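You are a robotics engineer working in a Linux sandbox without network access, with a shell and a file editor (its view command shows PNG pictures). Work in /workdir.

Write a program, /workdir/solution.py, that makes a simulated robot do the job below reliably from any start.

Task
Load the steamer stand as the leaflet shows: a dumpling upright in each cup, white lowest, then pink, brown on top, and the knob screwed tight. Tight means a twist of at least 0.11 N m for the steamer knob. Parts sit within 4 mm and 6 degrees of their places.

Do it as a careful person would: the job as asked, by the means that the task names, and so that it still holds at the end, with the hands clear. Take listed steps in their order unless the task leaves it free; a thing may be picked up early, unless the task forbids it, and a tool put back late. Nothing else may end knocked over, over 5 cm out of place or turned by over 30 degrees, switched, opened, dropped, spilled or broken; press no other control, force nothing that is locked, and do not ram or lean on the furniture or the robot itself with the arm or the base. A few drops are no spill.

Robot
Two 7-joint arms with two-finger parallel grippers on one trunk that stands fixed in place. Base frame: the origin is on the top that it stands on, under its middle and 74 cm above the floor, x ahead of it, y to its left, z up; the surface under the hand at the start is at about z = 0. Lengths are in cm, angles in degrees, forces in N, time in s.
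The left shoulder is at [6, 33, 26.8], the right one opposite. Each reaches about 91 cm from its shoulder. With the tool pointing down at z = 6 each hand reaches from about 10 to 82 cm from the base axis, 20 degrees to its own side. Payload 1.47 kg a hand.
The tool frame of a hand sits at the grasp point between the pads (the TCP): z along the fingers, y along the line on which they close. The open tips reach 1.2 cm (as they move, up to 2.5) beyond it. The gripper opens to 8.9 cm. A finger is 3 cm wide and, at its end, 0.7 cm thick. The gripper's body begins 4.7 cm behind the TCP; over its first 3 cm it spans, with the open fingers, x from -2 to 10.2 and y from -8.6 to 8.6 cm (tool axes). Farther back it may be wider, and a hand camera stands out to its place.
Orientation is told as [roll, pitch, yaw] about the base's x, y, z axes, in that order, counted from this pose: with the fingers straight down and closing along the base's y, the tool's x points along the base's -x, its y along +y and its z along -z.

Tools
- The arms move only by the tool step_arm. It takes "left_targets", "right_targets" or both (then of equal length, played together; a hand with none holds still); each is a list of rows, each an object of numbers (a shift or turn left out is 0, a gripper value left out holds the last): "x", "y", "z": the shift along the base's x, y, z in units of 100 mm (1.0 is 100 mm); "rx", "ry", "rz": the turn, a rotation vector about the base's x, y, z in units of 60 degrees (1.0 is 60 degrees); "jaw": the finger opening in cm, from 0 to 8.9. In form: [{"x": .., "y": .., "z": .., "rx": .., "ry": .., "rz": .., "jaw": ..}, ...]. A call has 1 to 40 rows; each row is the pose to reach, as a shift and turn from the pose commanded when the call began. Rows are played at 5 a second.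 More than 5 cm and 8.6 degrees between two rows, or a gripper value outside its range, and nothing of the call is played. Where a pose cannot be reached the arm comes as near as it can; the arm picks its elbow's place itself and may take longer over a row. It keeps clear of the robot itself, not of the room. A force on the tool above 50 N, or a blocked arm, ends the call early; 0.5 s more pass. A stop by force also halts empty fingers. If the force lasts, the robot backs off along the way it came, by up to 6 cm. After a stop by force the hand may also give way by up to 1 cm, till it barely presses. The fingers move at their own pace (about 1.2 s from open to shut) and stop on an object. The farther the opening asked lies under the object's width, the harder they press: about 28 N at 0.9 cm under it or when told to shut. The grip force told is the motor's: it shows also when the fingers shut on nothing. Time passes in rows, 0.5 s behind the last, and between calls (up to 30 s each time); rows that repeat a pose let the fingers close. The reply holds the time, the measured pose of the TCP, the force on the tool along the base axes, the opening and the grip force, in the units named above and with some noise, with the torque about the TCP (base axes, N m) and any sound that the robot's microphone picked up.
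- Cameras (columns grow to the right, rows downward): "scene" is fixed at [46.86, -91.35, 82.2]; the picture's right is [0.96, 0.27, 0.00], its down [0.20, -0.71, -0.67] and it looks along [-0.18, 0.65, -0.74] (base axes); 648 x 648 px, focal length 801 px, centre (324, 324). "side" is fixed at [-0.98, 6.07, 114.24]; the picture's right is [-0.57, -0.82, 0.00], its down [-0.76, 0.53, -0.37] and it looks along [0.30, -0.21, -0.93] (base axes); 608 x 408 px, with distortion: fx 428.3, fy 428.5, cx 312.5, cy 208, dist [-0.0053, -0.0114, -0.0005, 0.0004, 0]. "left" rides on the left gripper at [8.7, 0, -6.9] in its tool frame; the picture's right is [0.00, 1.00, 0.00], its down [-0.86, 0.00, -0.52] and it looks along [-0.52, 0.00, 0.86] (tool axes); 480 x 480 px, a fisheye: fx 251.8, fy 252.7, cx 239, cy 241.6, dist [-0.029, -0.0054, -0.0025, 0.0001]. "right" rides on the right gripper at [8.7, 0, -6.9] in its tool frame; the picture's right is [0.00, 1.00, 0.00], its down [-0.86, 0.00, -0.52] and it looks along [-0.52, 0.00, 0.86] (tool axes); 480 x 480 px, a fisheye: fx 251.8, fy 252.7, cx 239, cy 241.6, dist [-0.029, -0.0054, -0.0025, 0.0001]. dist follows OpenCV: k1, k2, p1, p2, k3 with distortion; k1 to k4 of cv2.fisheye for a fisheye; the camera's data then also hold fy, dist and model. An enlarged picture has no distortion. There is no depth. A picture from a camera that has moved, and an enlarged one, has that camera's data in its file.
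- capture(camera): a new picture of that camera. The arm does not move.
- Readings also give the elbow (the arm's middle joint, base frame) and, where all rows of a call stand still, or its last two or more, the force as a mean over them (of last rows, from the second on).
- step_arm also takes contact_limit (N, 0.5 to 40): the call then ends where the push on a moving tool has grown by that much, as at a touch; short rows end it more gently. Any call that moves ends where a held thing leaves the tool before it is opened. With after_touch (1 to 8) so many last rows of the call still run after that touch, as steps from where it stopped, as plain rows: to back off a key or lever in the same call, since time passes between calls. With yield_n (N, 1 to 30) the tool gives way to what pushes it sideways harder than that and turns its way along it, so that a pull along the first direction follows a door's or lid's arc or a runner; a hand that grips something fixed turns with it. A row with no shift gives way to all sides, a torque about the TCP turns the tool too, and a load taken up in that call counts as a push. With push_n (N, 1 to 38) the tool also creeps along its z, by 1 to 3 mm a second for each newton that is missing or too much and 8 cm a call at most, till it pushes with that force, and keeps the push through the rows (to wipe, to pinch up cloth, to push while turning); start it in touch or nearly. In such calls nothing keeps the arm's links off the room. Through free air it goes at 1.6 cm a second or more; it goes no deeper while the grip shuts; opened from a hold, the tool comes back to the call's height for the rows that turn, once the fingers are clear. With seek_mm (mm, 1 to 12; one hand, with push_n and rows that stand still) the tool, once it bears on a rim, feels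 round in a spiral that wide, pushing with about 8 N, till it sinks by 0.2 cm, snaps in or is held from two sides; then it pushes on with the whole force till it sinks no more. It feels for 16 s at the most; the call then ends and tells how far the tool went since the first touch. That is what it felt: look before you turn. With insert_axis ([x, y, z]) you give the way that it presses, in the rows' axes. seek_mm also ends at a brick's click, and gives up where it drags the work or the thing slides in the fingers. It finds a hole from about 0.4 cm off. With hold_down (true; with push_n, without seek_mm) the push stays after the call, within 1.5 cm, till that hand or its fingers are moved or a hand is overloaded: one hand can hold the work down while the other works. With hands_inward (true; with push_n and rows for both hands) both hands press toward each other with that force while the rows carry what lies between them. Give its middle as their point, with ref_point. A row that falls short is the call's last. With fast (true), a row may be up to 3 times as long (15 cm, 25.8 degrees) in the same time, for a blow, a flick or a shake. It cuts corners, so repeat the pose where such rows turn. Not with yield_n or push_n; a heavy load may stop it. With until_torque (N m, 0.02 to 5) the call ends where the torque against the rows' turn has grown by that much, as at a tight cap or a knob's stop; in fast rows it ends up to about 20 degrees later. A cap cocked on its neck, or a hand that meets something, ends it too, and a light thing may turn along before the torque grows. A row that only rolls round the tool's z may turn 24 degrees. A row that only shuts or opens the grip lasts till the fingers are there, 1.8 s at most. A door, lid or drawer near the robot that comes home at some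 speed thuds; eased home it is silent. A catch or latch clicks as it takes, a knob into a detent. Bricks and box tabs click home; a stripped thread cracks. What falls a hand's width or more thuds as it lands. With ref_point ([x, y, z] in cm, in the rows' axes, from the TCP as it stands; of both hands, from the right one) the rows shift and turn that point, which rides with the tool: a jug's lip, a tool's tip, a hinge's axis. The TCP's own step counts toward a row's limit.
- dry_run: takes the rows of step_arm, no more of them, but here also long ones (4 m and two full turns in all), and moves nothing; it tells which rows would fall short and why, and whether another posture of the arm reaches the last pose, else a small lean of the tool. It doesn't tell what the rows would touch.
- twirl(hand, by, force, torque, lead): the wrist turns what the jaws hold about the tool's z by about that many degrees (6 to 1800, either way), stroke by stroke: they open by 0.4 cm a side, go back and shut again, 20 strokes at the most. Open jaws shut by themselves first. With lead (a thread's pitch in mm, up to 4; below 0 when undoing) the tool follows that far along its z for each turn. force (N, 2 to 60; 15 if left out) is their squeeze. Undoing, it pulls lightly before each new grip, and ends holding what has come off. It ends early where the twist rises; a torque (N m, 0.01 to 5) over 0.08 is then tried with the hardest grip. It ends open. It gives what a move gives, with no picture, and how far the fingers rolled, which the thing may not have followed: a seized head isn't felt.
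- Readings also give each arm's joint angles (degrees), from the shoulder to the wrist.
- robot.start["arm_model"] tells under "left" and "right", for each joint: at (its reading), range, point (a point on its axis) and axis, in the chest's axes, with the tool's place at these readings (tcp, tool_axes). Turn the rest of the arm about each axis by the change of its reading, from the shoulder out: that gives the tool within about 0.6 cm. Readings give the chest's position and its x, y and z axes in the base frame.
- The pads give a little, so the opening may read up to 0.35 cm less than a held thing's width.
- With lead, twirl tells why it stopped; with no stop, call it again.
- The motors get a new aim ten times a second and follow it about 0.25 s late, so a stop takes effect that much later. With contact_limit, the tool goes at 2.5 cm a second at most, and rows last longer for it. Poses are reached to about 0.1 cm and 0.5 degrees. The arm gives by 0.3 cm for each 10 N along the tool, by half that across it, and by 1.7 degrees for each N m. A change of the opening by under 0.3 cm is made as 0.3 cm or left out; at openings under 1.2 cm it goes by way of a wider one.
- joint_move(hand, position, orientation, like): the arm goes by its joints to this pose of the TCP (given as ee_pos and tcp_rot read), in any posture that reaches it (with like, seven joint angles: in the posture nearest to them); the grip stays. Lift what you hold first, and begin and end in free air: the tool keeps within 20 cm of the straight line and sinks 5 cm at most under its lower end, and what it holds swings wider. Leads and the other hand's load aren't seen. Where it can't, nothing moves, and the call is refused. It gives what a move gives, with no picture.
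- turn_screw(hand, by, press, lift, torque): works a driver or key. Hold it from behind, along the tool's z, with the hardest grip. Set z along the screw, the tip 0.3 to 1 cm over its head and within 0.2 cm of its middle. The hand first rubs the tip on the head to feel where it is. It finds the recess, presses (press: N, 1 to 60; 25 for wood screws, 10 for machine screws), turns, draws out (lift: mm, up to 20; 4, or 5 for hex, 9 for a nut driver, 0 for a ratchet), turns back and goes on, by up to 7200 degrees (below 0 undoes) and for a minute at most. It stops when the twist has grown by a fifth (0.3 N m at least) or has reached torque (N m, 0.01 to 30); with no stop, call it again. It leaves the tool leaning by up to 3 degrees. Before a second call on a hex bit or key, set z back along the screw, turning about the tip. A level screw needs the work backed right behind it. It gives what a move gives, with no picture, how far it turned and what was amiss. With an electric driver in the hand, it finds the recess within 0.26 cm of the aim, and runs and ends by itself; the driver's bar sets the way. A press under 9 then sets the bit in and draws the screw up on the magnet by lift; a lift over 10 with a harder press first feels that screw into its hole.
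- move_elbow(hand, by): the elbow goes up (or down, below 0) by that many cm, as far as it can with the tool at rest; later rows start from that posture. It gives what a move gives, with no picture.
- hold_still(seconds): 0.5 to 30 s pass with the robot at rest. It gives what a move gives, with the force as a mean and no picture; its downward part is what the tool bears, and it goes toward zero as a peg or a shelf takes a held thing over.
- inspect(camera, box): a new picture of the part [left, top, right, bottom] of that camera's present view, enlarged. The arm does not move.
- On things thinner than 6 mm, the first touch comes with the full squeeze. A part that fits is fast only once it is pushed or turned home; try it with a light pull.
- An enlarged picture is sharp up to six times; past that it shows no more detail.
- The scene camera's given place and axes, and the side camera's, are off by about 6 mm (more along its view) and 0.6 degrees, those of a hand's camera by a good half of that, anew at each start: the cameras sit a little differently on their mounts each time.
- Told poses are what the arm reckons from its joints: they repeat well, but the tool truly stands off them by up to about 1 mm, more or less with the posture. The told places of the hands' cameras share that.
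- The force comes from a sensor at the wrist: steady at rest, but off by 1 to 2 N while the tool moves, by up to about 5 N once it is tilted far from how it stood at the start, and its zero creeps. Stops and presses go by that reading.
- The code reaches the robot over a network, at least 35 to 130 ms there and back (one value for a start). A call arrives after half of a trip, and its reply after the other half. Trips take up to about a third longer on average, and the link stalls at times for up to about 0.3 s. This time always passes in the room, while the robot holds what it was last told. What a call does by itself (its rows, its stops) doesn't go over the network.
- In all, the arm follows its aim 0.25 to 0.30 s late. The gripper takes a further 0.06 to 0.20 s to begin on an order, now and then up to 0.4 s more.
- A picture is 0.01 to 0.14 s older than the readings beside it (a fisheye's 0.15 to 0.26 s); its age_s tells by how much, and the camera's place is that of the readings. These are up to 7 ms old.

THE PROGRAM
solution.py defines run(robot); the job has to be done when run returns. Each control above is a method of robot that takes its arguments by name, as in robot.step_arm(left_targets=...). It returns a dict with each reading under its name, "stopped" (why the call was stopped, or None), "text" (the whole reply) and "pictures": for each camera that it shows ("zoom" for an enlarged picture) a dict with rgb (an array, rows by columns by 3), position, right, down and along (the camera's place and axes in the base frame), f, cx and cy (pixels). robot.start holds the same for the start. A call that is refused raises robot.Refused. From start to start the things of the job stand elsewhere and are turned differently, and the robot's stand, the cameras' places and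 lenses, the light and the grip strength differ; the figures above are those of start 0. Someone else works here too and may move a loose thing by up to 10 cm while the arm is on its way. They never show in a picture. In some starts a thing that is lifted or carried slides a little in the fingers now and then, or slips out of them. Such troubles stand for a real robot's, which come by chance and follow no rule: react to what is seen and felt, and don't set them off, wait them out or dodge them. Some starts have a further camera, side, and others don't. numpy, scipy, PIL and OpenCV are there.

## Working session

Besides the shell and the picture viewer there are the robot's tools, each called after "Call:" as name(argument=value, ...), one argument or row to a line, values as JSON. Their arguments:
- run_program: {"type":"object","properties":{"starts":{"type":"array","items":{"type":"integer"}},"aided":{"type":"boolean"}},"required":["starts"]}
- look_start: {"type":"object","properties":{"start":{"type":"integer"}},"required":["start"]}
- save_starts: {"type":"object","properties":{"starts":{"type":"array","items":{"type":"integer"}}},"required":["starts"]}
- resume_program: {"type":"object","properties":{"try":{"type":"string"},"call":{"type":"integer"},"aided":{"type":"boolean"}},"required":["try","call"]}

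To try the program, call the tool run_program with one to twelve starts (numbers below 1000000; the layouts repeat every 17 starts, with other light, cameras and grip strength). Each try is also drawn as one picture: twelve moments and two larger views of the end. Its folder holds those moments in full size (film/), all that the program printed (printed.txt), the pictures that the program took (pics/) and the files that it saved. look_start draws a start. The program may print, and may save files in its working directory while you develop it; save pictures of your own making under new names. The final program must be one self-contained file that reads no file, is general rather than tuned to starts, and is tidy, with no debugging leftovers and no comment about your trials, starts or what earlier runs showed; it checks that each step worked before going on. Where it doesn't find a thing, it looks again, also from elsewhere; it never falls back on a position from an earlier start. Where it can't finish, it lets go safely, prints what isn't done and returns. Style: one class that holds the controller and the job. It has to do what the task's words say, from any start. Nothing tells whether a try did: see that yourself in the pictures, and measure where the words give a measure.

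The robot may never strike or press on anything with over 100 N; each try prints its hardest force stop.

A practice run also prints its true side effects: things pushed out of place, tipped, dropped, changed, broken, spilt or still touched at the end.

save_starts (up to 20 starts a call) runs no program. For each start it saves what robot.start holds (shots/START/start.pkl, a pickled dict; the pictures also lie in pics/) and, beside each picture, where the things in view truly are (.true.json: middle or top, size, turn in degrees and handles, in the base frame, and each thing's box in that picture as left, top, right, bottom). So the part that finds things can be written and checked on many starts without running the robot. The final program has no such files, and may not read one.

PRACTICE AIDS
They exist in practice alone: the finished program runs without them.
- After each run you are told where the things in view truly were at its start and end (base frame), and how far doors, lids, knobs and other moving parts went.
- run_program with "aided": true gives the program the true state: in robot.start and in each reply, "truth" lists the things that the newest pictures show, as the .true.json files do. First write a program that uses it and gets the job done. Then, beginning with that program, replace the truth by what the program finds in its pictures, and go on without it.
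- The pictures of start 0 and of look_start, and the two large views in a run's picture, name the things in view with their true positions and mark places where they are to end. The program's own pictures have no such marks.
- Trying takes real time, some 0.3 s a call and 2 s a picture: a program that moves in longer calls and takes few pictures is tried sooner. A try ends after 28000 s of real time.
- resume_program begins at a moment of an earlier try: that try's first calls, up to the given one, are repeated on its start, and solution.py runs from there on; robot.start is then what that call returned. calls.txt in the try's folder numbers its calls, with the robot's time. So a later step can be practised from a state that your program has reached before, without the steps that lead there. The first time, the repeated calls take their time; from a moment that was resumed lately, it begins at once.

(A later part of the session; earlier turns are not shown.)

```bash
cd /workdir && grep -E "white|Setback" runs/033_start27/log.txt | grep -v "measure\|map" | head -24 | cut -c1-170; echo; sed -n 4,18p runs/033_start31/log.txt | cut -c1-170; for n in 18 21 22 24 25 26 27 28 30 31 32 33; do echo -n "$n: "; grep -E "gripped  (white|pink|brown)" runs/033_start$n/log.txt | awk '{printf "%s/%s ", $6, $8}'; echo; done; grep -h placed runs/033_start*/log.txt | awk '{o+=$7; s+=$9; oo+=$7*$7; ss+=$9*$9; n++; if($5>0.3) printf "%s ", $5} END {print "\nn",n,"out",o/n,sqrt(oo/n-o*o/n/n),"side",s/n,sqrt(ss/n-s*s/n/n)}'
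```

```text
 128.7 c94 gripped  white w 2.72 g 1.4 F [-0.6, -0.1, -0.3] T [0.02, -0.06, 0.0]
 128.7 c95 held     #16 white [ 24.59 -31.7    0.  ] sup 0.54 est-true [-0.11  0.    0.  ] tilt 0/0
 132.6 c98 held     #17 white [ 24.56 -31.69   6.98] sup 0.68 est-true [-0.13  0.01 -0.02] tilt 0/0
 138.2 c103 held     #19 white [ 31.07 -18.22   5.39] sup 0.58 est-true [-0.02  0.08 -0.01] tilt 0/0
 141.0 c106 lowered  white [ 31.14 -18.18   1.4 ] [ 31.02 -18.06   1.95] w 2.72 g 1.2 F [-0.3, -0.5, -0.6] T [0.09, -0.02, -0.02]
 158.9 c121 gripped  white w 2.96 g 8.3 F [-1.2, 0.2, 3.4] T [0.04, 0.0, -0.02]
 158.9 c122 held     #25 white [ 31.41 -34.41  -0.  ] sup 0.41 est-true [-0.19  0.38 -0.  ] tilt 0/0
 162.7 c125 held     #26 white [ 31.53 -34.39   6.77] sup 0.66 est-true [-0.08  0.4  -0.23] tilt 0/0
 169.4 c131 held     #28 white [ 27.11 -12.58   5.42] sup 0.64 est-true [-0.39 -0.09 -0.18] tilt 0/0
 172.4 c134 lowered  white [ 27.28 -12.67   1.4 ] [ 27.   -12.76   1.96] w 2.96 g 7.5 F [-0.7, -0.2, -0.5] T [0.03, -0.09, 0.01]
 190.2 c149 gripped  white w 2.93 g 8.0 F [-0.8, 0.2, -0.1] T [-0.03, -0.07, 0.02]
 190.2 c150 held     #34 white [ 41.85 -29.86  -0.01] sup 0.34 est-true [-0.03 -0.15 -0.01] tilt 1/0
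Setback: the white has slipped in the fingers.
 195.8 c155 held     #35 white [ 42.05 -29.52   6.2 ] sup 0.50 est-true [ 0.   -0.04  0.1 ] tilt 2/0
 228.2 c180 gripped  white w 2.96 g 7.0 F [-0.5, -0.1, -0.1] T [0.03, -0.03, -0.01]
 228.2 c181 held     #39 white [ 41.79 -29.37  -0.02] sup 0.61 est-true [-0.14  0.01 -0.02] tilt 2/0
 232.1 c184 held     #40 white [ 41.79 -29.22   6.93] sup 0.49 est-true [-0.13  0.16 -0.07] tilt 3/1
 238.8 c190 held     #42 white [ 21.95 -16.67   5.41] sup 0.68 est-true [ 0.05 -0.2   0.01] tilt 2/3
 241.9 c193 lowered  white [ 21.79 -16.51   1.4 ] [ 21.82 -16.72   1.97] w 2.89 g 7.1 F [-0.3, 0.0, -0.6] T [-0.01, -0.03, 0.02]
 261.9 c209 gripped  white w 2.96 g 7.3 F [-1.4, -0.1, 3.0] T [0.11, -0.01, -0.03]
 261.9 c210 held     #48 white [ 20.27 -46.93  -0.  ] sup 0.33 est-true [-0.12  0.17 -0.  ] tilt 0/0
Setback: the white has slipped in the fingers.
 268.4 c215 held     #49 white [ 42.02 -29.46   6.14] sup 0.46 est-true [-0.08 -0.06  0.14] tilt 0/1
 301.3 c240 gripped  white w 2.93 g 7.2 F [-0.4, -0.2, 0.1] T [0.04, -0.01, 0.0]

  16.5 c12 map      #0 17 counter -79.69999999999983 leaflet [ 55.2 -55.8] st(23,-35) pl(42,-5) pl(41,-27) pl(18,-7) pi(39,-65) pi(30,-60) pi(43,-55) kn(37,-47) pi(26,-47
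       POSTURE [  76.6    2.2  -38.5  126.6    1.9   51.8 -151.5] [  92.94    2.86  -55.04  126.62    2.99   51.78 -152.  ]
  39.1 c27 calibrate [ 0.23 -0.3  -0.11  0.49 -0.06  0.05] 5 sup 0.95 est-true [-0.03  0.02  0.03] tilt 0/0 dyaw 0
  39.1 c27 room      leaflet 2.578080978994683 [ 55.  -55.8   0. ] w 8.88 g 0.2 F [0.2, -0.2, 0.0] T [0.01, 0.03, -0.02]
  39.1 c27 room      leaflet 2.5780809789946773 [ 55.  -55.8   0. ] w 8.88 g 0.2 F [0.2, -0.2, 0.0] T [0.01, 0.03, -0.02]
  39.1 c27 room      counter 1.4635719925626758 [ 11.6 -80.1   0. ] w 8.88 g 0.2 F [0.2, -0.2, 0.0] T [0.01, 0.03, -0.02]
  39.1 c27 map      #1 17 counter -79.69999999999983 leaflet [ 55.  -55.8] st(23,-35) pl(42,-5) pl(41,-27) pl(18,-8) pi(30,-61) pi(39,-65) pi(42,-55) kn(37,-47) br(46,-43
  48.2 c32 measure  #2 plate [ 41.27 -27.48   0.  ] sup 0.85 est-true [0.07 0.02 0.  ] tilt 0/0 dyaw -0
  50.0 c34 measure  #3 plate [ 41.25 -27.44   0.03] sup 0.80 est-true [0.05 0.06 0.03] tilt 0/0 dyaw -0
  54.8 c37 gripped  plate w 1.78 g 28.0 F [0.1, 0.0, 0.0] T [-0.03, 0.02, -0.01]
  54.8 c38 held     #4 plate [ 41.22 -27.4    0.02] sup 0.78 est-true [0.01 0.1  0.02] tilt 0/0 dyaw -0
  58.7 c41 held     #5 plate [ 41.24 -27.39   7.06] sup 0.76 est-true [0.03 0.1  0.06] tilt 0/0 dyaw -0
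  64.0 c46 held     #6 plate [ 23.39 -35.01  17.19] sup 0.74 est-true [ 0.09  0.09 -0.01] tilt 0/0 dyaw -0
  64.0 c46 measure  #7 stand [ 23.26 -35.16   0.  ] sup 0.90 est-true [-0.04 -0.06  0.  ] tilt 0/0
  65.7 c48 held     #8 plate [ 23.21 -35.17  16.92] sup 0.74 est-true [0.02 0.03 0.02] tilt 0/0 dyaw 0
18: 2.92/5.8 3.0/6.6 3.0/6.6 2.96/5.7 3.0/6.6 2.92/5.9 2.92/6.4 3.0/7.1 2.96/6.5 2.96/5.8 3.0/6.6 3.0/7.3 2.92/5.7 
21: 2.95/6.5 2.95/7.8 2.95/8.5 
22: 2.97/5.1 3.0/5.5 2.91/4.0 2.97/5.9 2.97/6.3 2.91/6.2 2.91/5.9 2.97/5.5 2.91/4.9 2.97/6.0 
24: 2.91/5.1 2.97/6.8 2.97/6.2 3.0/6.5 2.97/6.9 2.91/4.5 2.91/5.4 2.97/5.4 3.0/6.6 2.91/5.6 2.91/5.6 2.91/6.3 2.91/5.5 3.0/6.1 
25: 3.0/6.6 2.96/7.2 3.0/6.9 2.96/6.2 2.96/6.7 2.96/6.9 2.92/5.6 3.0/7.2 3.0/7.0 2.96/6.4 3.0/7.2 3.0/7.5 
26: 2.95/6.9 2.92/8.5 
27: 2.72/1.4 2.96/8.3 2.93/8.0 2.96/7.0 2.96/7.3 2.93/7.2 2.89/6.7 2.93/8.0 2.93/7.2 2.96/7.6 2.93/8.0 2.93/6.6 2.89/6.6 2.89/7.5 
28: 2.91/6.0 2.97/5.7 2.91/5.4 2.88/4.6 2.83/3.7 2.88/4.8 2.97/6.2 
30: 2.92/6.0 2.92/5.4 3.0/6.6 2.92/6.4 3.0/6.4 3.0/6.6 3.0/6.7 3.0/6.8 
31: 2.96/8.4 2.92/8.2 3.0/8.1 2.92/8.3 2.96/8.0 2.92/7.0 2.92/8.0 2.96/8.2 2.92/8.0 2.89/6.1 2.92/6.8 2.89/7.1 2.92/8.2 2.92/6.6 2.96/8.4 
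32: 2.96/6.8 2.92/7.0 2.89/4.9 2.89/6.8 2.89/5.3 2.89/6.2 
33: 2.92/8.0 2.92/7.1 
0.31 0.33 0.31 0.73 0.43 0.31 0.32 0.39 0.31 0.40 0.31 0.34 0.33 0.32 0.34 0.34 0.34 
n 83 out -0.166747 0.133661 side -0.0607229 0.117204
```

```bash
cd /workdir && cat dev/e11.py | cut -c1-220; cat dev/a2.py | cut -c1-220; grep -E "^(8[89]|9[0-6]) " runs/033_start27/calls.txt; grep -B3 "c94 gripped" runs/033_start27/log.txt | cut -c1-150; head -30 runs/029_start8/log.txt | tail -14 | cut -c1-250
```

```text
def run(robot):
    s = Dev(robot); Dev.note = Steamer.note; Dev.call = Steamer.call
    rng = np.random.default_rng(int(robot.start['right_ee_pos'][0] * 100))
    def go(*rows): s.step(list(rows)); return (s.opening('right'), s.state['right_grasp_force'], bool(s.state['stopped']), s.state['right_contact_force'][2])
    def true(p): return min([t for t in s.state['truth'] if 'dumpling' in t['name']], key=lambda t: apart(t['centre'], p))
    def row(shift, spin=(0, 0, 0), **k): return dict(zip(('x', 'y', 'z', 'rx', 'ry', 'rz'), np.r_[np.array(shift) / 10, np.array(spin) / 60].tolist()), **k)
    s.get_bearings(0); print('# counter', s.blocks[3])
    D = sorted([t for t in s.things if t['kind'] in COLOURS], key=lambda t: -min(s.elbow_room(t['place'], [t]), 6) + apart(t['place'], (36, -33)) / 30)
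    for i, d in enumerate(D[:6]):
        try:
            s.set_jaw(4.6)
            way = s.hover(s.approaches(d, 20, s.grip(20, .85, .85, 2.45)))
            s.locate(d, reach=1.2)
            az = heading(way['rot'][:, 0]); s.shift(-5 * UP)
            for k in range(28):
                t = true(d['place']); d['place'][:2] = t['centre'][:2]
                if t['tilt'] > 10 or s.state['t'] > 1100: break
                v = dict(proc=str(rng.choice(list('ALCDR'))), h=float(rng.choice([.55, .85])), ask=float(rng.choice([2.7, 2.9, 3.15])))
                rot = leaning(az, 20); off = s.grip(20, v['h'], .85, 2.45)
                if v['proc'] == 'R': rot = spun(ring(7, az)) @ rot; off = np.array([.85, 0, 2.45]) - rot.T @ UP * v['h']
                goal = d['place'] - rot @ off + 0.15 * UP * (v['proc'] == 'C')
                here, facing = s.pose('right'); spin = Rotation.from_matrix(rot @ facing.T).as_rotvec(degrees=True)
                go(row((goal - here) / 2, spin / 2), row(goal - here, spin), *[row(goal - here, spin, jaw=3.8)] * (v['proc'] == 'D'))
                J = dict(jaw=v['ask'])
                if v['proc'] == 'L': R = [go(J, row(.5 * UP), row(1.2 * UP))]
                elif v['proc'] == 'C': R = [go(row(-.05 * UP, **J), row(-.1 * UP), row(-.15 * UP))]
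                else: R = [go(J)]
                R += [go({}, {})]
                t = true(d['place'])
                print(repr(dict(v, i=i, R=R, z=round(float(t['centre'][2] - d['place'][2] - 1.6), 1), tl=t['tilt'], kind=d['kind'])))
                down = goal + 0.1 * UP - s.pose('right')[0]
                go(*[row(down * f) for f in (.5, 1, 1)] * (v['proc'] == 'L'), row(down * (v['proc'] == 'L'), jaw=4.6))
                if s.opening('right') < 4.5: go(dict(jaw=4.6))
            s.shift(7 * UP)
        except Setback as e: print('#', e); s.step(s.rows(7 * UP))
        if s.state['t'] > 1100: break
exec(open('dev/a1.py').read().split("if __name__")[0])
import itertools,collections
C=collections.defaultdict(lambda:[0,0])
for k,G in itertools.groupby(D,key=lambda d:(d['f'],d['i'])):
    G=list(G); st=k[0][14:-8]; out=[]
    for d in G:
        C[st,d['ask']][1]+=1; C[st,d['ask']][0]+=d['bad']
        if d['bad']:
            if d['ask']<3: print(st,k[1],'before:',*out[-5:],'first',d['proc'],d['h'],d['ask'],' '.join('%.2f/%.1f%s'%(w,g,'!'*s) for w,g,s,f in d['R']))
            break
        out.append('%.2f:%.2f/%.1f'%(d['ask'],d['R'][1][0]-d['ask'],d['R'][1][1]))
print({k:v for k,v in sorted(C.items())})
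88 121.8 s step_arm
89 121.9 s inspect
90 124.2 s step_arm
91 125.6 s step_arm
92 126.5 s step_arm
93 127.9 s step_arm
94 128.7 s step_arm
95 128.8 s inspect
96 130.3 s step_arm
 121.8 c89 measure  #15 white [ 24.68 -31.69   0.  ] sup 0.82 est-true [-0.02  0.01  0.  ] tilt 0/0
 126.5 c92   STOP step_arm stopped in row 1 (right hand): the held thing left the tool; the commanded pose is now the meas [24.79, -31.71, 3.48] w 3.1
 127.9 c93   STOP step_arm stopped in row 1 (right hand): the held thing left the tool; the commanded pose is now the meas [24.79, -31.71, 3.49] w 2.7
 128.7 c94 gripped  white w 2.72 g 1.4 F [-0.6, -0.1, -0.3] T [0.02, -0.06, 0.0]
{'proc': 'A', 'h': 0.55, 'ask': 2.9, 'i': 0, 'R': [(2.92, 13.0, False, 0.1), (3.12, 5.6, True, -0.3)], 'z': 0.0, 'tl': 0, 'kind': 'white'}
{'proc': 'A', 'h': 0.85, 'ask': 2.7, 'i': 0, 'R': [(2.88, 5.8, False, 3.5), (2.88, 6.3, False, 3.5)], 'z': 0.0, 'tl': 0, 'kind': 'white'}
{'proc': 'R', 'h': 0.85, 'ask': 2.9, 'i': 0, 'R': [(3.08, 3.6, True, 0.3), (3.88, 0.1, True, -0.1)], 'z': 0.0, 'tl': 0, 'kind': 'white'}
{'proc': 'L', 'h': 0.55, 'ask': 2.7, 'i': 0, 'R': [(3.04, 0.1, False, -0.3), (2.84, 6.7, False, -0.2)], 'z': 1.2, 'tl': 0, 'kind': 'white'}
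{'proc': 'D', 'h': 0.85, 'ask': 2.9, 'i': 0, 'R': [(2.96, 4.1, False, 0.4), (2.96, 3.5, False, 0.6)], 'z': 0.0, 'tl': 0, 'kind': 'white'}
{'proc': 'D', 'h': 0.85, 'ask': 3.15, 'i': 0, 'R': [(3.2, 0.7, False, 0.0), (3.2, 0.8, False, 0.1)], 'z': 0.0, 'tl': 0, 'kind': 'white'}
{'proc': 'C', 'h': 0.55, 'ask': 2.9, 'i': 0, 'R': [(3.04, 3.1, False, 2.8), (3.0, 2.9, False, 3.1)], 'z': 0.0, 'tl': 0, 'kind': 'white'}
{'proc': 'C', 'h': 0.85, 'ask': 2.7, 'i': 0, 'R': [(3.0, 8.5, True, 0.2), (2.81, 5.3, False, 0.3)], 'z': 0.0, 'tl': 0, 'kind': 'white'}
{'proc': 'D', 'h': 0.55, 'ask': 3.15, 'i': 0, 'R': [(3.2, 0.8, False, 0.4), (3.2, 0.3, False, 0.4)], 'z': 0.0, 'tl': 0, 'kind': 'white'}
{'proc': 'D', 'h': 0.85, 'ask': 2.7, 'i': 0, 'R': [(2.81, 5.1, False, 0.3), (2.81, 4.8, False, 0.4)], 'z': 0.0, 'tl': 0, 'kind': 'white'}
{'proc': 'L', 'h': 0.55, 'ask': 2.9, 'i': 0, 'R': [(2.96, 1.4, False, 0.0), (2.96, 1.8, False, -0.1)], 'z': 1.2, 'tl': 1, 'kind': 'white'}
{'proc': 'D', 'h': 0.55, 'ask': 2.9, 'i': 0, 'R': [(2.96, 3.4, False, 0.7), (2.92, 2.9, False, 0.6)], 'z': 0.0, 'tl': 0, 'kind': 'white'}
{'proc': 'R', 'h': 0.55, 'ask': 3.15, 'i': 0, 'R': [(3.16, 0.7, False, 0.5), (3.16, 0.9, False, 0.4)], 'z': 0.0, 'tl': 0, 'kind': 'white'}
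{'proc': 'R', 'h': 0.85, 'ask': 3.15, 'i': 1, 'R': [(3.28, 2.0, False, 0.4), (3.28, 1.9, False, 0.3)], 'z': 0.0, 'tl': 0, 'kind': 'pink'}
```

```bash
cd /workdir; wc -l src/* dev/*.py; cat src/10_head.py src/20_vision.py src/30_class.py
```

```text
   164 src/10_head.py
   162 src/20_vision.py
    24 src/30_class.py
   107 src/40_kin.py
   186 src/50_plan.py
    96 src/60_move.py
   170 src/70_look.py
   134 src/80_map.py
   403 src/90_job.py
    20 dev/a1.py
    12 dev/a2.py
    37 dev/aid.py
    79 dev/base.py
    78 dev/dbg.py
    16 dev/e1.py
    29 dev/e10.py
    38 dev/e11.py
    38 dev/e12.py
    21 dev/e13.py
    24 dev/e2.py
    11 dev/e3.py
    21 dev/e4.py
    34 dev/e5.py
    28 dev/e6.py
    14 dev/e7.py
     6 dev/e8.py
    15 dev/e9.py
    63 dev/fake.py
    31 dev/kin.py
    14 dev/lib.py
    14 dev/montage.py
   208 dev/old_job.py
    20 dev/show.py
     5 dev/sub.py
    12 dev/t1.py
    13 dev/t10.py
     6 dev/t11.py
    11 dev/t12.py
     9 dev/t13.py
    11 dev/t14.py
     9 dev/t15.py
    14 dev/t16.py
    10 dev/t17.py
     8 dev/t18.py
    15 dev/t19.py
    21 dev/t2.py
    19 dev/t20.py
    18 dev/t21.py
    29 dev/t3.py
    25 dev/t4.py
    19 dev/t5.py
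    12 dev/t6.py
    16 dev/t7.py
    48 dev/t8.py
    14 dev/t9.py
    20 dev/v1.py
     8 dev/v10.py
    29 dev/v2.py
    15 dev/v3.py
    25 dev/v4.py
    32 dev/v5.py
    16 dev/v6.py
    12 dev/v7.py
    16 dev/v8.py
     7 dev/v9.py
     4 dev/vo.py
    11 dev/world.py
  2856 total
"""Load the steamer stand: three plates, four dumplings on each, then the knob.

Lengths are in cm and angles in degrees, in the robot's base frame. The right arm does the work
and its hand camera does the looking; the left arm keeps out of the way.
"""
import cv2
import numpy as np
from scipy.optimize import least_squares
from scipy.spatial.transform import Rotation

UP = np.array([0.0, 0.0, 1.0])
TOOL_DOWN = np.diag([-1.0, 1.0, -1.0])

# The parts. Heights count from a part's foot; profiles are rows of (height, radius).
FOOT_RADIUS, FOOT_TOP, COLLAR_TOP, ROD_RADIUS, ROD_TOP = 6.2, 0.35, 1.2, 0.3, 16.2
PLATE_RADIUS, DECK, HUB_RADIUS, HUB_TOP = 7.8, 1.4, 0.9, 4.6
CUP_CIRCLE, CUP_RADIUS, CUP_FLOOR = 4.7, 2.7, 0.2
KNOB_SEAT = COLLAR_TOP + 3 * HUB_TOP
DUMPLING = np.array([(0.0, 1.13), (0.33, 1.56), (0.85, 1.74), (1.55, 1.73), (2.3, 1.32), (2.93, 0.58), (3.5, 0.08)])
KNOB = np.array([(0.0, 0.9), (0.55, 0.9), (0.97, 1.5), (2.2, 1.5), (2.6, 1.2)])
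COLOURS = ("white", "pink", "brown")
PROFILES = {"white": DUMPLING, "pink": DUMPLING, "brown": DUMPLING, "knob": KNOB}
# Finger openings: to come round a thing, to hold it, to let it go, and the range that it holds them at.
JAWS = {"plate": (3.6, 0.0, 3.2, (1.3, 2.1)), "stand": (3.0, 0.0, 3.0, (0.2, 1.0)), "knob": (4.4, 0.0, 4.0, (2.3, 3.4)),
        **{colour: (4.6, 2.7, 3.8, (2.55, 3.6)) for colour in COLOURS}}
AZIMUTHS = np.arange(0, 360, 10.0)
# Grips, best first: the hand's lean, a height on the thing's axis, the tool's x and z there, and a cost.
DUMPLING_GRIPS = [(tilt, height, 0.85, 2.45, cost) for tilt, height, cost in (
    (20, 0.85, 0), (14, 0.85, 0), (27, 0.85, 0.5), (33, 0.85, 1), (14, 1.15, 1.5), (20, 1.4, 2), (33, 1.4, 3))]
GRIPS = {"plate": [(37, 4.05, -0.3, 1.0, 0)], "stand": [(25, ROD_TOP - 2.5, 0, 1.0, 0)],
         "knob": [(tilt, 1.0, 0, 2.45, tilt / 20) for tilt in (0, 12, 24, 33)], **{colour: DUMPLING_GRIPS for colour in COLOURS}}
# Between the fingers a dumpling seems this much farther from the camera than it is.
HELD_BIAS = 0.18
# The knob is run down in strokes, then tightened to a twist (N m) under a push (N) that keeps the stand still.
STROKE, TWIST, PUSH = 90.0, 0.22, 13.0

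# Colours are logarithmic (brightness, red - green, yellow - blue) and count from the table's.
OPPONENT = np.array([[1, 1, 1], [4, -4, 0], [2, 2, -4]], np.float32).T / 3
TONES = {"white": (0.13, -0.06, -0.1), "pink": (-0.33, 0.72, -0.06), "brown": (-0.8, 0.28, 0.14),
         "knob": (-0.8, -0.06, -0.2)}
TONE_SPREAD = np.array([0.3, 0.07, 0.05])

# The surroundings.
TRAY_HALF, TRAY_CORNER, TRAY_RIM, TRAY_FLOOR = np.array([14.0, 10.5]), 2.0, (1.0, 1.4), 0.4
LEAFLET_WIDTH, LEAFLET_RISE = 43.0, np.array([15.0, 0.0, 26.0])
COUNTER_TOP, COUNTER_SLAB, COUNTER_GAP = 16.7, 3.1, 2.0
MAST = [((-12, -3.5, 0), (8.5, 3.5, 12)), ((-60, -3, 0), (2.5, 3, 130))]
# The solid parts of an arm's base, as upright cylinders (ahead of its axis, radius, bottom, top).
PEDESTAL = np.array([(0, 6.4, -9, 3.3), (1.8, 6.4, 3.3, 8.9), (1.1, 6.0, 8.9, 20), (-7, 3.5, -9, 8)])
MAP_PITCH = 0.2
PARKED = np.array([-35.0, -30, 0, 120, 0, 90, 0])

# Arm links as rows of balls, with all joints at zero, from the shoulder:
# (link, first centre, last centre, first radius, last radius, count).
LINKS = [
    (0, (0, 0, -24), (0, 0, -13), 5.9, 5.8, 5),
    (0, (0, 0, -30), (0, 0, -30), 7.4, 7.4, 1),
    (0, (-7, 0, -22), (-7, 0, -22), 3.5, 3.5, 1),
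    (1, (0, 0, -10), (0, 0, 0), 4.8, 5.2, 4),
    (2, (0, 7.5, 0), (0, 7, 13), 5.0, 4.8, 4),
    (2, (0, 2, 13.5), (0, 0, 18), 5.0, 4.9, 2),
    (3, (0, 0, 21), (5.25, 0, 29.3), 4.9, 5.2, 3),
    (4, (5.25, -7, 29.3), (-2.5, -6, 39), 4.6, 4.6, 4),
    (4, (-2.5, -1, 41), (-2.5, 0, 46), 4.8, 4.6, 2),
    (5, (-2.5, 0, 49), (-2.5, -6, 56), 4.5, 3.6, 3),
    (5, (-2.5, -6.5, 59.5), (-2.5, -5.5, 63.55), 3.4, 4.2, 2),
    (6, (-2.5, 0, 63.55), (-10.1, 0, 62), 4.6, 4.8, 3),
    (6, (-10.1, 0, 65), (-10.1, 0, 71), 4.2, 4.0, 3),
]
# Hand body, side box, camera and its bracket as rows of balls in the tool frame.
HAND_BODY = [
    ((0.3, -3, -6.9), (0.3, 3, -6.9), 2.5, 2.5, 4),
    ((-1.5, -4, -5.3), (-1.5, 4, -5.3), 0.6, 0.6, 7),
    ((0.3, -2.3, -10), (0.3, 2.3, -10), 3.1, 3.1, 3),
    ((0, -1.4, -13.5), (0, 1.4, -13.5), 3.8, 3.8, 2),
    ((0, -4.3, -16.5), (0, -4.3, -16.5), 1.4, 1.4, 1),
    ((-4.9, -2, -8.8), (-4.9, 2, -8.8), 0.9, 0.9, 5),
    ((-4.7, -1.6, -11.1), (-4.7, 1.6, -11.1), 1.3, 1.3, 3),
    ((4.2, 0, -11.9), (7.4, 0, -9.7), 0.9, 0.9, 4),
    ((9.2, 0, -8.2), (9.2, 0, -8.2), 2.2, 2.2, 1),
]


def unit(v):
    v = np.asarray(v, float)
    return v / np.maximum(np.linalg.norm(v, axis=-1, keepdims=True), 1e-12)


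def turn(axis, degrees):
    """Rotation matrices about base axis 0, 1 or 2."""
    a = np.radians(np.asarray(degrees, float))
    i, j = (axis + 1) % 3, (axis + 2) % 3
    m = np.zeros(a.shape + (3, 3))
    m[..., axis, axis] = 1
    m[..., i, i] = m[..., j, j] = np.cos(a)
    m[..., j, i] = np.sin(a)
    m[..., i, j] = -np.sin(a)
    return m


def spun(vector):
    """Rotation matrix of a rotation vector."""
    return Rotation.from_rotvec(vector, degrees=True).as_matrix()


def heading(v):
    return np.degrees(np.arctan2(v[1], v[0]))


def tilt_of(rot):
    return np.degrees(np.arccos(np.clip(rot[..., 2, 2], -1, 1)))


def apart(a, b):
    """Distance of two points as seen from above."""
    return np.hypot(a[0] - b[0], a[1] - b[1])


def leaning(azimuth, tilt):
    """Tool pointing down, its camera toward azimuth, the hand leaning that way by tilt."""
    return turn(2, np.asarray(azimuth) - 180) @ turn(1, -np.asarray(tilt)) @ TOOL_DOWN


def wrap(angle, period=360.0):
    return (angle + period / 2) % period - period / 2


def ring(radius, angles, z=0.0):
    a = np.radians(np.asarray(angles, float))
    return np.stack([radius * np.cos(a), radius * np.sin(a), z + 0 * a], -1)


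def balls(first, last, r_first, r_last, count):
    return np.linspace([*first, r_first], [*last, r_last], count)


def outside(side, above):
    """Distance from a prism, given the distances beyond its side and beyond its ends."""
    return np.hypot(np.maximum(side, 0), np.maximum(above, 0)) + np.minimum(np.maximum(side, above), 0)


def crowding(gap, plenty):
    """Cost of a gap: none when it is plenty, forbidding when there is none."""
    return 2 * np.clip(1 - gap / plenty, 0, 1) ** 2 + 99 * (gap < 0)


def fingertip(opening):
    """How far the fingertips reach beyond the TCP at this opening."""
    return -3.0 + np.sqrt(5.5 ** 2 - (opening / 2 - 0.9) ** 2)


def hand_balls(opening):
    """Balls (x, y, z, radius) that cover the hand, in the tool frame."""
    tip, rows = fingertip(opening), [balls(*row) for row in HAND_BODY]
    for s in (-1, 1):
        pad, back = s * (opening / 2 + 0.35), s * (opening / 2 + 0.75)
        rows += [balls((-1.25, pad, tip - 0.35), (1.25, pad, tip - 0.35), 0.38, 0.38, 5),
                 balls((-1.25, pad, tip - 1.2), (-1.25, pad, tip - 3.5), 0.4, 0.4, 3),
                 balls((1.25, pad, tip - 1.2), (1.25, pad, tip - 3.5), 0.4, 0.4, 3),
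                 balls((0, back, tip - 1.5), (0, back, tip - 3.5), 0.8, 0.8, 3),
                 balls((0, back + s * 0.3, tip - 4.8), (0, back + s * 3.2, tip - 7.5), 1.4, 1.2, 3)]
    return np.vstack(rows)


def grid(xs, ys, pitch, z=0.0):
    x, y = np.meshgrid(np.arange(*xs, pitch), np.arange(*ys, pitch), indexing="ij")
    return np.dstack([x, y, z + 0 * x])


def circles(*rows):
    """Points and tangents of level circles (x, y, z, radius, count)."""
    points = [ring(r, np.arange(n) * 360 / n, z) + [x, y, 0] for x, y, z, r, n in rows]
    return np.vstack(points), np.vstack([ring(1, np.arange(n) * 360 / n + 90) for *_, n in rows])


def lines(*rows):
    """Points and tangents of straight lines (start, run, count)."""
    points = [np.linspace(start, np.add(start, run), n) for start, run, n in rows]
    return np.vstack(points), np.vstack([np.tile(unit(run), (n, 1)) for _, run, n in rows])


MAP = grid((-6, 74), (-90, 42), MAP_PITCH)
CUPS = ring(CUP_CIRCLE, [0, 90, 180, 270], CUP_FLOOR)
HOLES = np.vstack([ring(r, np.arange(4) * 90 + a, DECK) for r, a in ((5.0, 45), (6.4, 37.5), (6.4, 52.5))])
EDGES = {
    "plate": circles((0, 0, DECK, PLATE_RADIUS - 0.07, 72), *[(x, y, DECK, CUP_RADIUS, 24) for x, y, _ in CUPS],
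                     *[(*hole, 0.19, 6) for hole in HOLES], (0, 0, HUB_TOP, 0.87, 12), (0, 0, HUB_TOP, 0.34, 8)),
    "stand": circles((0, 0, FOOT_TOP, FOOT_RADIUS, 90)),
    "leaflet": lines(((0, 0, 0), (0, LEAFLET_WIDTH, 0), 24), ((0, 0, 0), LEAFLET_RISE, 16),
                     ((0, LEAFLET_WIDTH, 0), LEAFLET_RISE, 16)),
    "counter": lines(((0, 0, COUNTER_TOP), (50, 0, 0), 20), ((0, 0, COUNTER_TOP - COUNTER_SLAB), (50, 0, 0), 10),
                     ((0, COUNTER_GAP, 0), (50, 0, 0), 10), ((0, 0, COUNTER_TOP), (0, -25, 0), 16)),
}


def outline(kind, foot, rot, eye, count=48):
    """Points and tangents of the edges that a thing shows to an eye."""
    if kind in EDGES:
        points, tangents = EDGES[kind]
        return foot + points @ rot.T, tangents @ rot.T
    # A round thing is as wide, on each side, as its widest ring; this is worked out in its own axes.
    heights, radii = PROFILES[kind].T
    eye = np.linalg.solve(rot, eye - foot)
    sight = unit(1.4 * UP - eye)
    sideways = unit(np.cross(sight, [0.6, 0.8, 0.03]))
    tangents = ring(1, np.linspace(0, 360, 73))[:, :2] @ [sideways, np.cross(sight, sideways)]
    for _ in range(2):
        normals = unit(np.cross(tangents, sight))
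        k = (np.outer(normals[:, 2], heights) + np.outer(np.hypot(*normals[:, :2].T), radii)).argmax(1)
        points = heights[k, None] * UP + radii[k, None] * unit(normals * [1, 1, 0])
        sight = points - eye
    length = np.r_[0, np.cumsum(np.linalg.norm(np.cross(np.diff(points, axis=0), unit(sight[1:])), axis=1))]
    points = np.stack([np.interp(np.linspace(0, length[-1], count + 1), length, column) for column in points.T], 1) @ rot.T
    return foot + (points[1:] + points[:-1]) / 2, unit(np.diff(points, axis=0))


def body_balls(kind, foot, rot):
    """Balls (x, y, z, radius) that roughly fill a thing."""
    if kind == "plate":
        local = np.vstack([np.c_[ring(r, np.arange(n) * 360 / n, 0.8), np.full(n, 0.95)]
                           for r, n in ((6.9, 26), (5.2, 20), (3.5, 13), (1.8, 7))] + [balls((0, 0, 2.3), (0, 0, 3.9), 0.95, 0.95, 3)])
    elif kind == "stand":
        local = balls((0, 0, 2), (0, 0, ROD_TOP), 0.4, 0.4, 20)
    else:
        local = np.array([[0, 0, 1.4, 1.9]])
    return np.c_[local[:, :3] @ rot.T + foot, local[:, 3]]


def project(view, points):
    """Pixels of base-frame points in a view."""
    x, y, z = np.moveaxis((points - view["place"]) @ view["axes"].T, -1, 0)
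    if view["fisheye"] is None:
        scale = 1 / np.maximum(z, 1e-3)
    else:
        off = np.hypot(x, y) + 1e-9
        angle = np.arctan2(off, z)
        scale = angle * np.polyval([*view["fisheye"][::-1], 1], np.minimum(angle, 1.4) ** 2) / off
    return np.stack([x * scale, y * scale], -1) * view["focal"] + view["centre"]


def in_picture(view, points):
    pixels, size = project(view, points), np.array(view["rgb"].shape[1::-1])
    inside = ((pixels > 3) & (pixels < size - 4)).all(-1) & ((points - view["place"]) @ view["axes"][2] > 1)
    if view["fisheye"] is None:
        return inside
    return inside & (np.linalg.norm(pixels - size / 2, axis=-1) < 0.53 * size[0])


def sample(image, pixels):
    """Image values at an array of pixels."""
    flat = pixels.reshape(-1, pixels.shape[-2], 2).astype(np.float32)
    values = cv2.remap(image, flat, None, cv2.INTER_LINEAR, borderMode=cv2.BORDER_REPLICATE)
    return values.reshape(pixels.shape[:-1] + image.shape[2:])


def tones(rgb):
    return np.log(rgb.astype(np.float32) + 15) @ OPPONENT


def edge_field(tone):
    """Colour gradients as doubled-angle vectors: their energy, and their direction freed of contrast."""
    tone = cv2.GaussianBlur(tone, (0, 0), 1.0)
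    gx, gy = cv2.Sobel(tone, -1, 1, 0, scale=0.125), cv2.Sobel(tone, -1, 0, 1, scale=0.125)
    energy = (gx ** 2 + gy ** 2).sum(2)
    field = np.dstack([(gx ** 2 - gy ** 2).sum(2), 2 * (gx * gy).sum(2)])
    grain = max(6 * float(np.quantile(energy, 0.3)), 2e-5)
    return dict(energy=field / grain, direction=field / (energy + grain)[..., None])


def edge_normals(view, points, tangents):
    pixels = project(view, points)
    along = unit(project(view, points + 0.02 * tangents) - pixels)
    return pixels, along[..., ::-1] * [1, -1]


def across(field, pixels, normals):
    """How much of a doubled-angle field, at pixels, lies along the normals."""
    values = sample(field, pixels)
    return values[..., 0] * (normals[..., 0] ** 2 - normals[..., 1] ** 2) + values[..., 1] * 2 * normals.prod(-1)


def agreement(view, points, tangents):
    """From -1 to 1: whether the picture has an edge along each tangent."""
    return across(view["direction"], *edge_normals(view, points, tangents))


def nearest_edges(view, points, tangents, reach):
    """For each point, the picture's likeliest edge within reach: its pixel, normal per cm and weight."""
    pixels, normals = edge_normals(view, points, tangents)
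    scale = np.linalg.norm(project(view, points + 0.02 * view["axes"][0]) - pixels, axis=1) / 0.02
    span = np.clip(reach * np.median(scale), 2.5, 40)
    steps = np.arange(-np.ceil(span * 2), np.ceil(span * 2) + 1) / 2
    probes = pixels[:, None] + steps[:, None] * normals[:, None]
    strength = np.sqrt(np.maximum(across(view["energy"], probes, normals[:, None]), 0))
    before, peak, after = strength[:, :-2], strength[:, 1:-1], strength[:, 2:]
    clean = np.maximum(across(view["direction"], probes, normals[:, None]), 0)[:, 1:-1]
    merit = (peak > before) * (peak >= after) * clean * peak / (peak + 4) * np.exp(-(steps[1:-1] / span) ** 2)
    best = np.arange(len(points)), merit.argmax(1)
    bend = np.maximum(2 * peak[best] - before[best] - after[best], 1e-6)
    offset = steps[1:-1][best[1]] + np.clip((after[best] - before[best]) / bend, -1, 1) / 4
    return pixels + offset[:, None] * normals, normals / scale[:, None], np.sqrt(merit[best])


def match(field, points, tangents):
    """For each cell of a map's direction field, the mean agreement with a level outline centred there."""
    half = int(abs(points[:, :2]).max() / MAP_PITCH) + 2
    kernel = np.zeros((2 * half + 1, 2 * half + 1, 2), np.float32)
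    cells = np.rint(points[:, :2] / MAP_PITCH).astype(int) + half
    x, y = tangents[:, :2].T
    np.add.at(kernel, tuple(cells.T), np.c_[x * x - y * y, -2 * x * y] / len(points))
    return sum(cv2.filter2D(field[..., k], -1, kernel[..., k], borderType=cv2.BORDER_CONSTANT) for k in (0, 1))


def peaks(score, apart, least):
    """Cells of a map that score highest within apart cm, best first."""
    size = 2 * int(apart / MAP_PITCH) + 1
    cells = np.argwhere((cv2.dilate(score, np.ones((size, size))) == score) & (score > least))
    return sorted(map(tuple, cells), key=lambda cell: -score[cell])


def likeness(tone):
    """The kind of small thing that a colour is nearest to, and how far off it is."""
    off = {kind: np.linalg.norm((tone - usual) / TONE_SPREAD) for kind, usual in TONES.items()}
    return min(off, key=off.get), min(off.values())


class Setback(Exception):
    """A step did not work out; the job looks again and tries anew."""


class Steamer:
    """Controller of both arms, and the job.

    A thing is a dict of its kind, the place of its foot and its axes (rot). Those on the stand
    have a tier, and the one in the fingers has its foot and axes in the tool frame (in_hand).
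    """

    def __init__(self, robot):
        self.robot, self.state, self.hand = robot, dict(robot.start), "right"
        self.rng = np.random.default_rng(0)
        self.arm = {hand: self.read_arm_model(hand) for hand in ("left", "right")}
        self.mount = np.zeros(6)
        self.wide = self.as_view(robot.start["pictures"][self.hand])
        self.things, self.plates, self.tight = [], [], False
        self.stand = self.held = self.tray = self.leaflet = self.border = None
        # Until the room is mapped, the hand keeps high and away from the far wall.
        self.blocks = MAST + [((73, -300, 0), (200, 300, 200)), ((48, -300, 44), (200, -63, 200)),
                              ((60, -300, 0), (200, 300, 27))]
        self.clutter = 17.0
```

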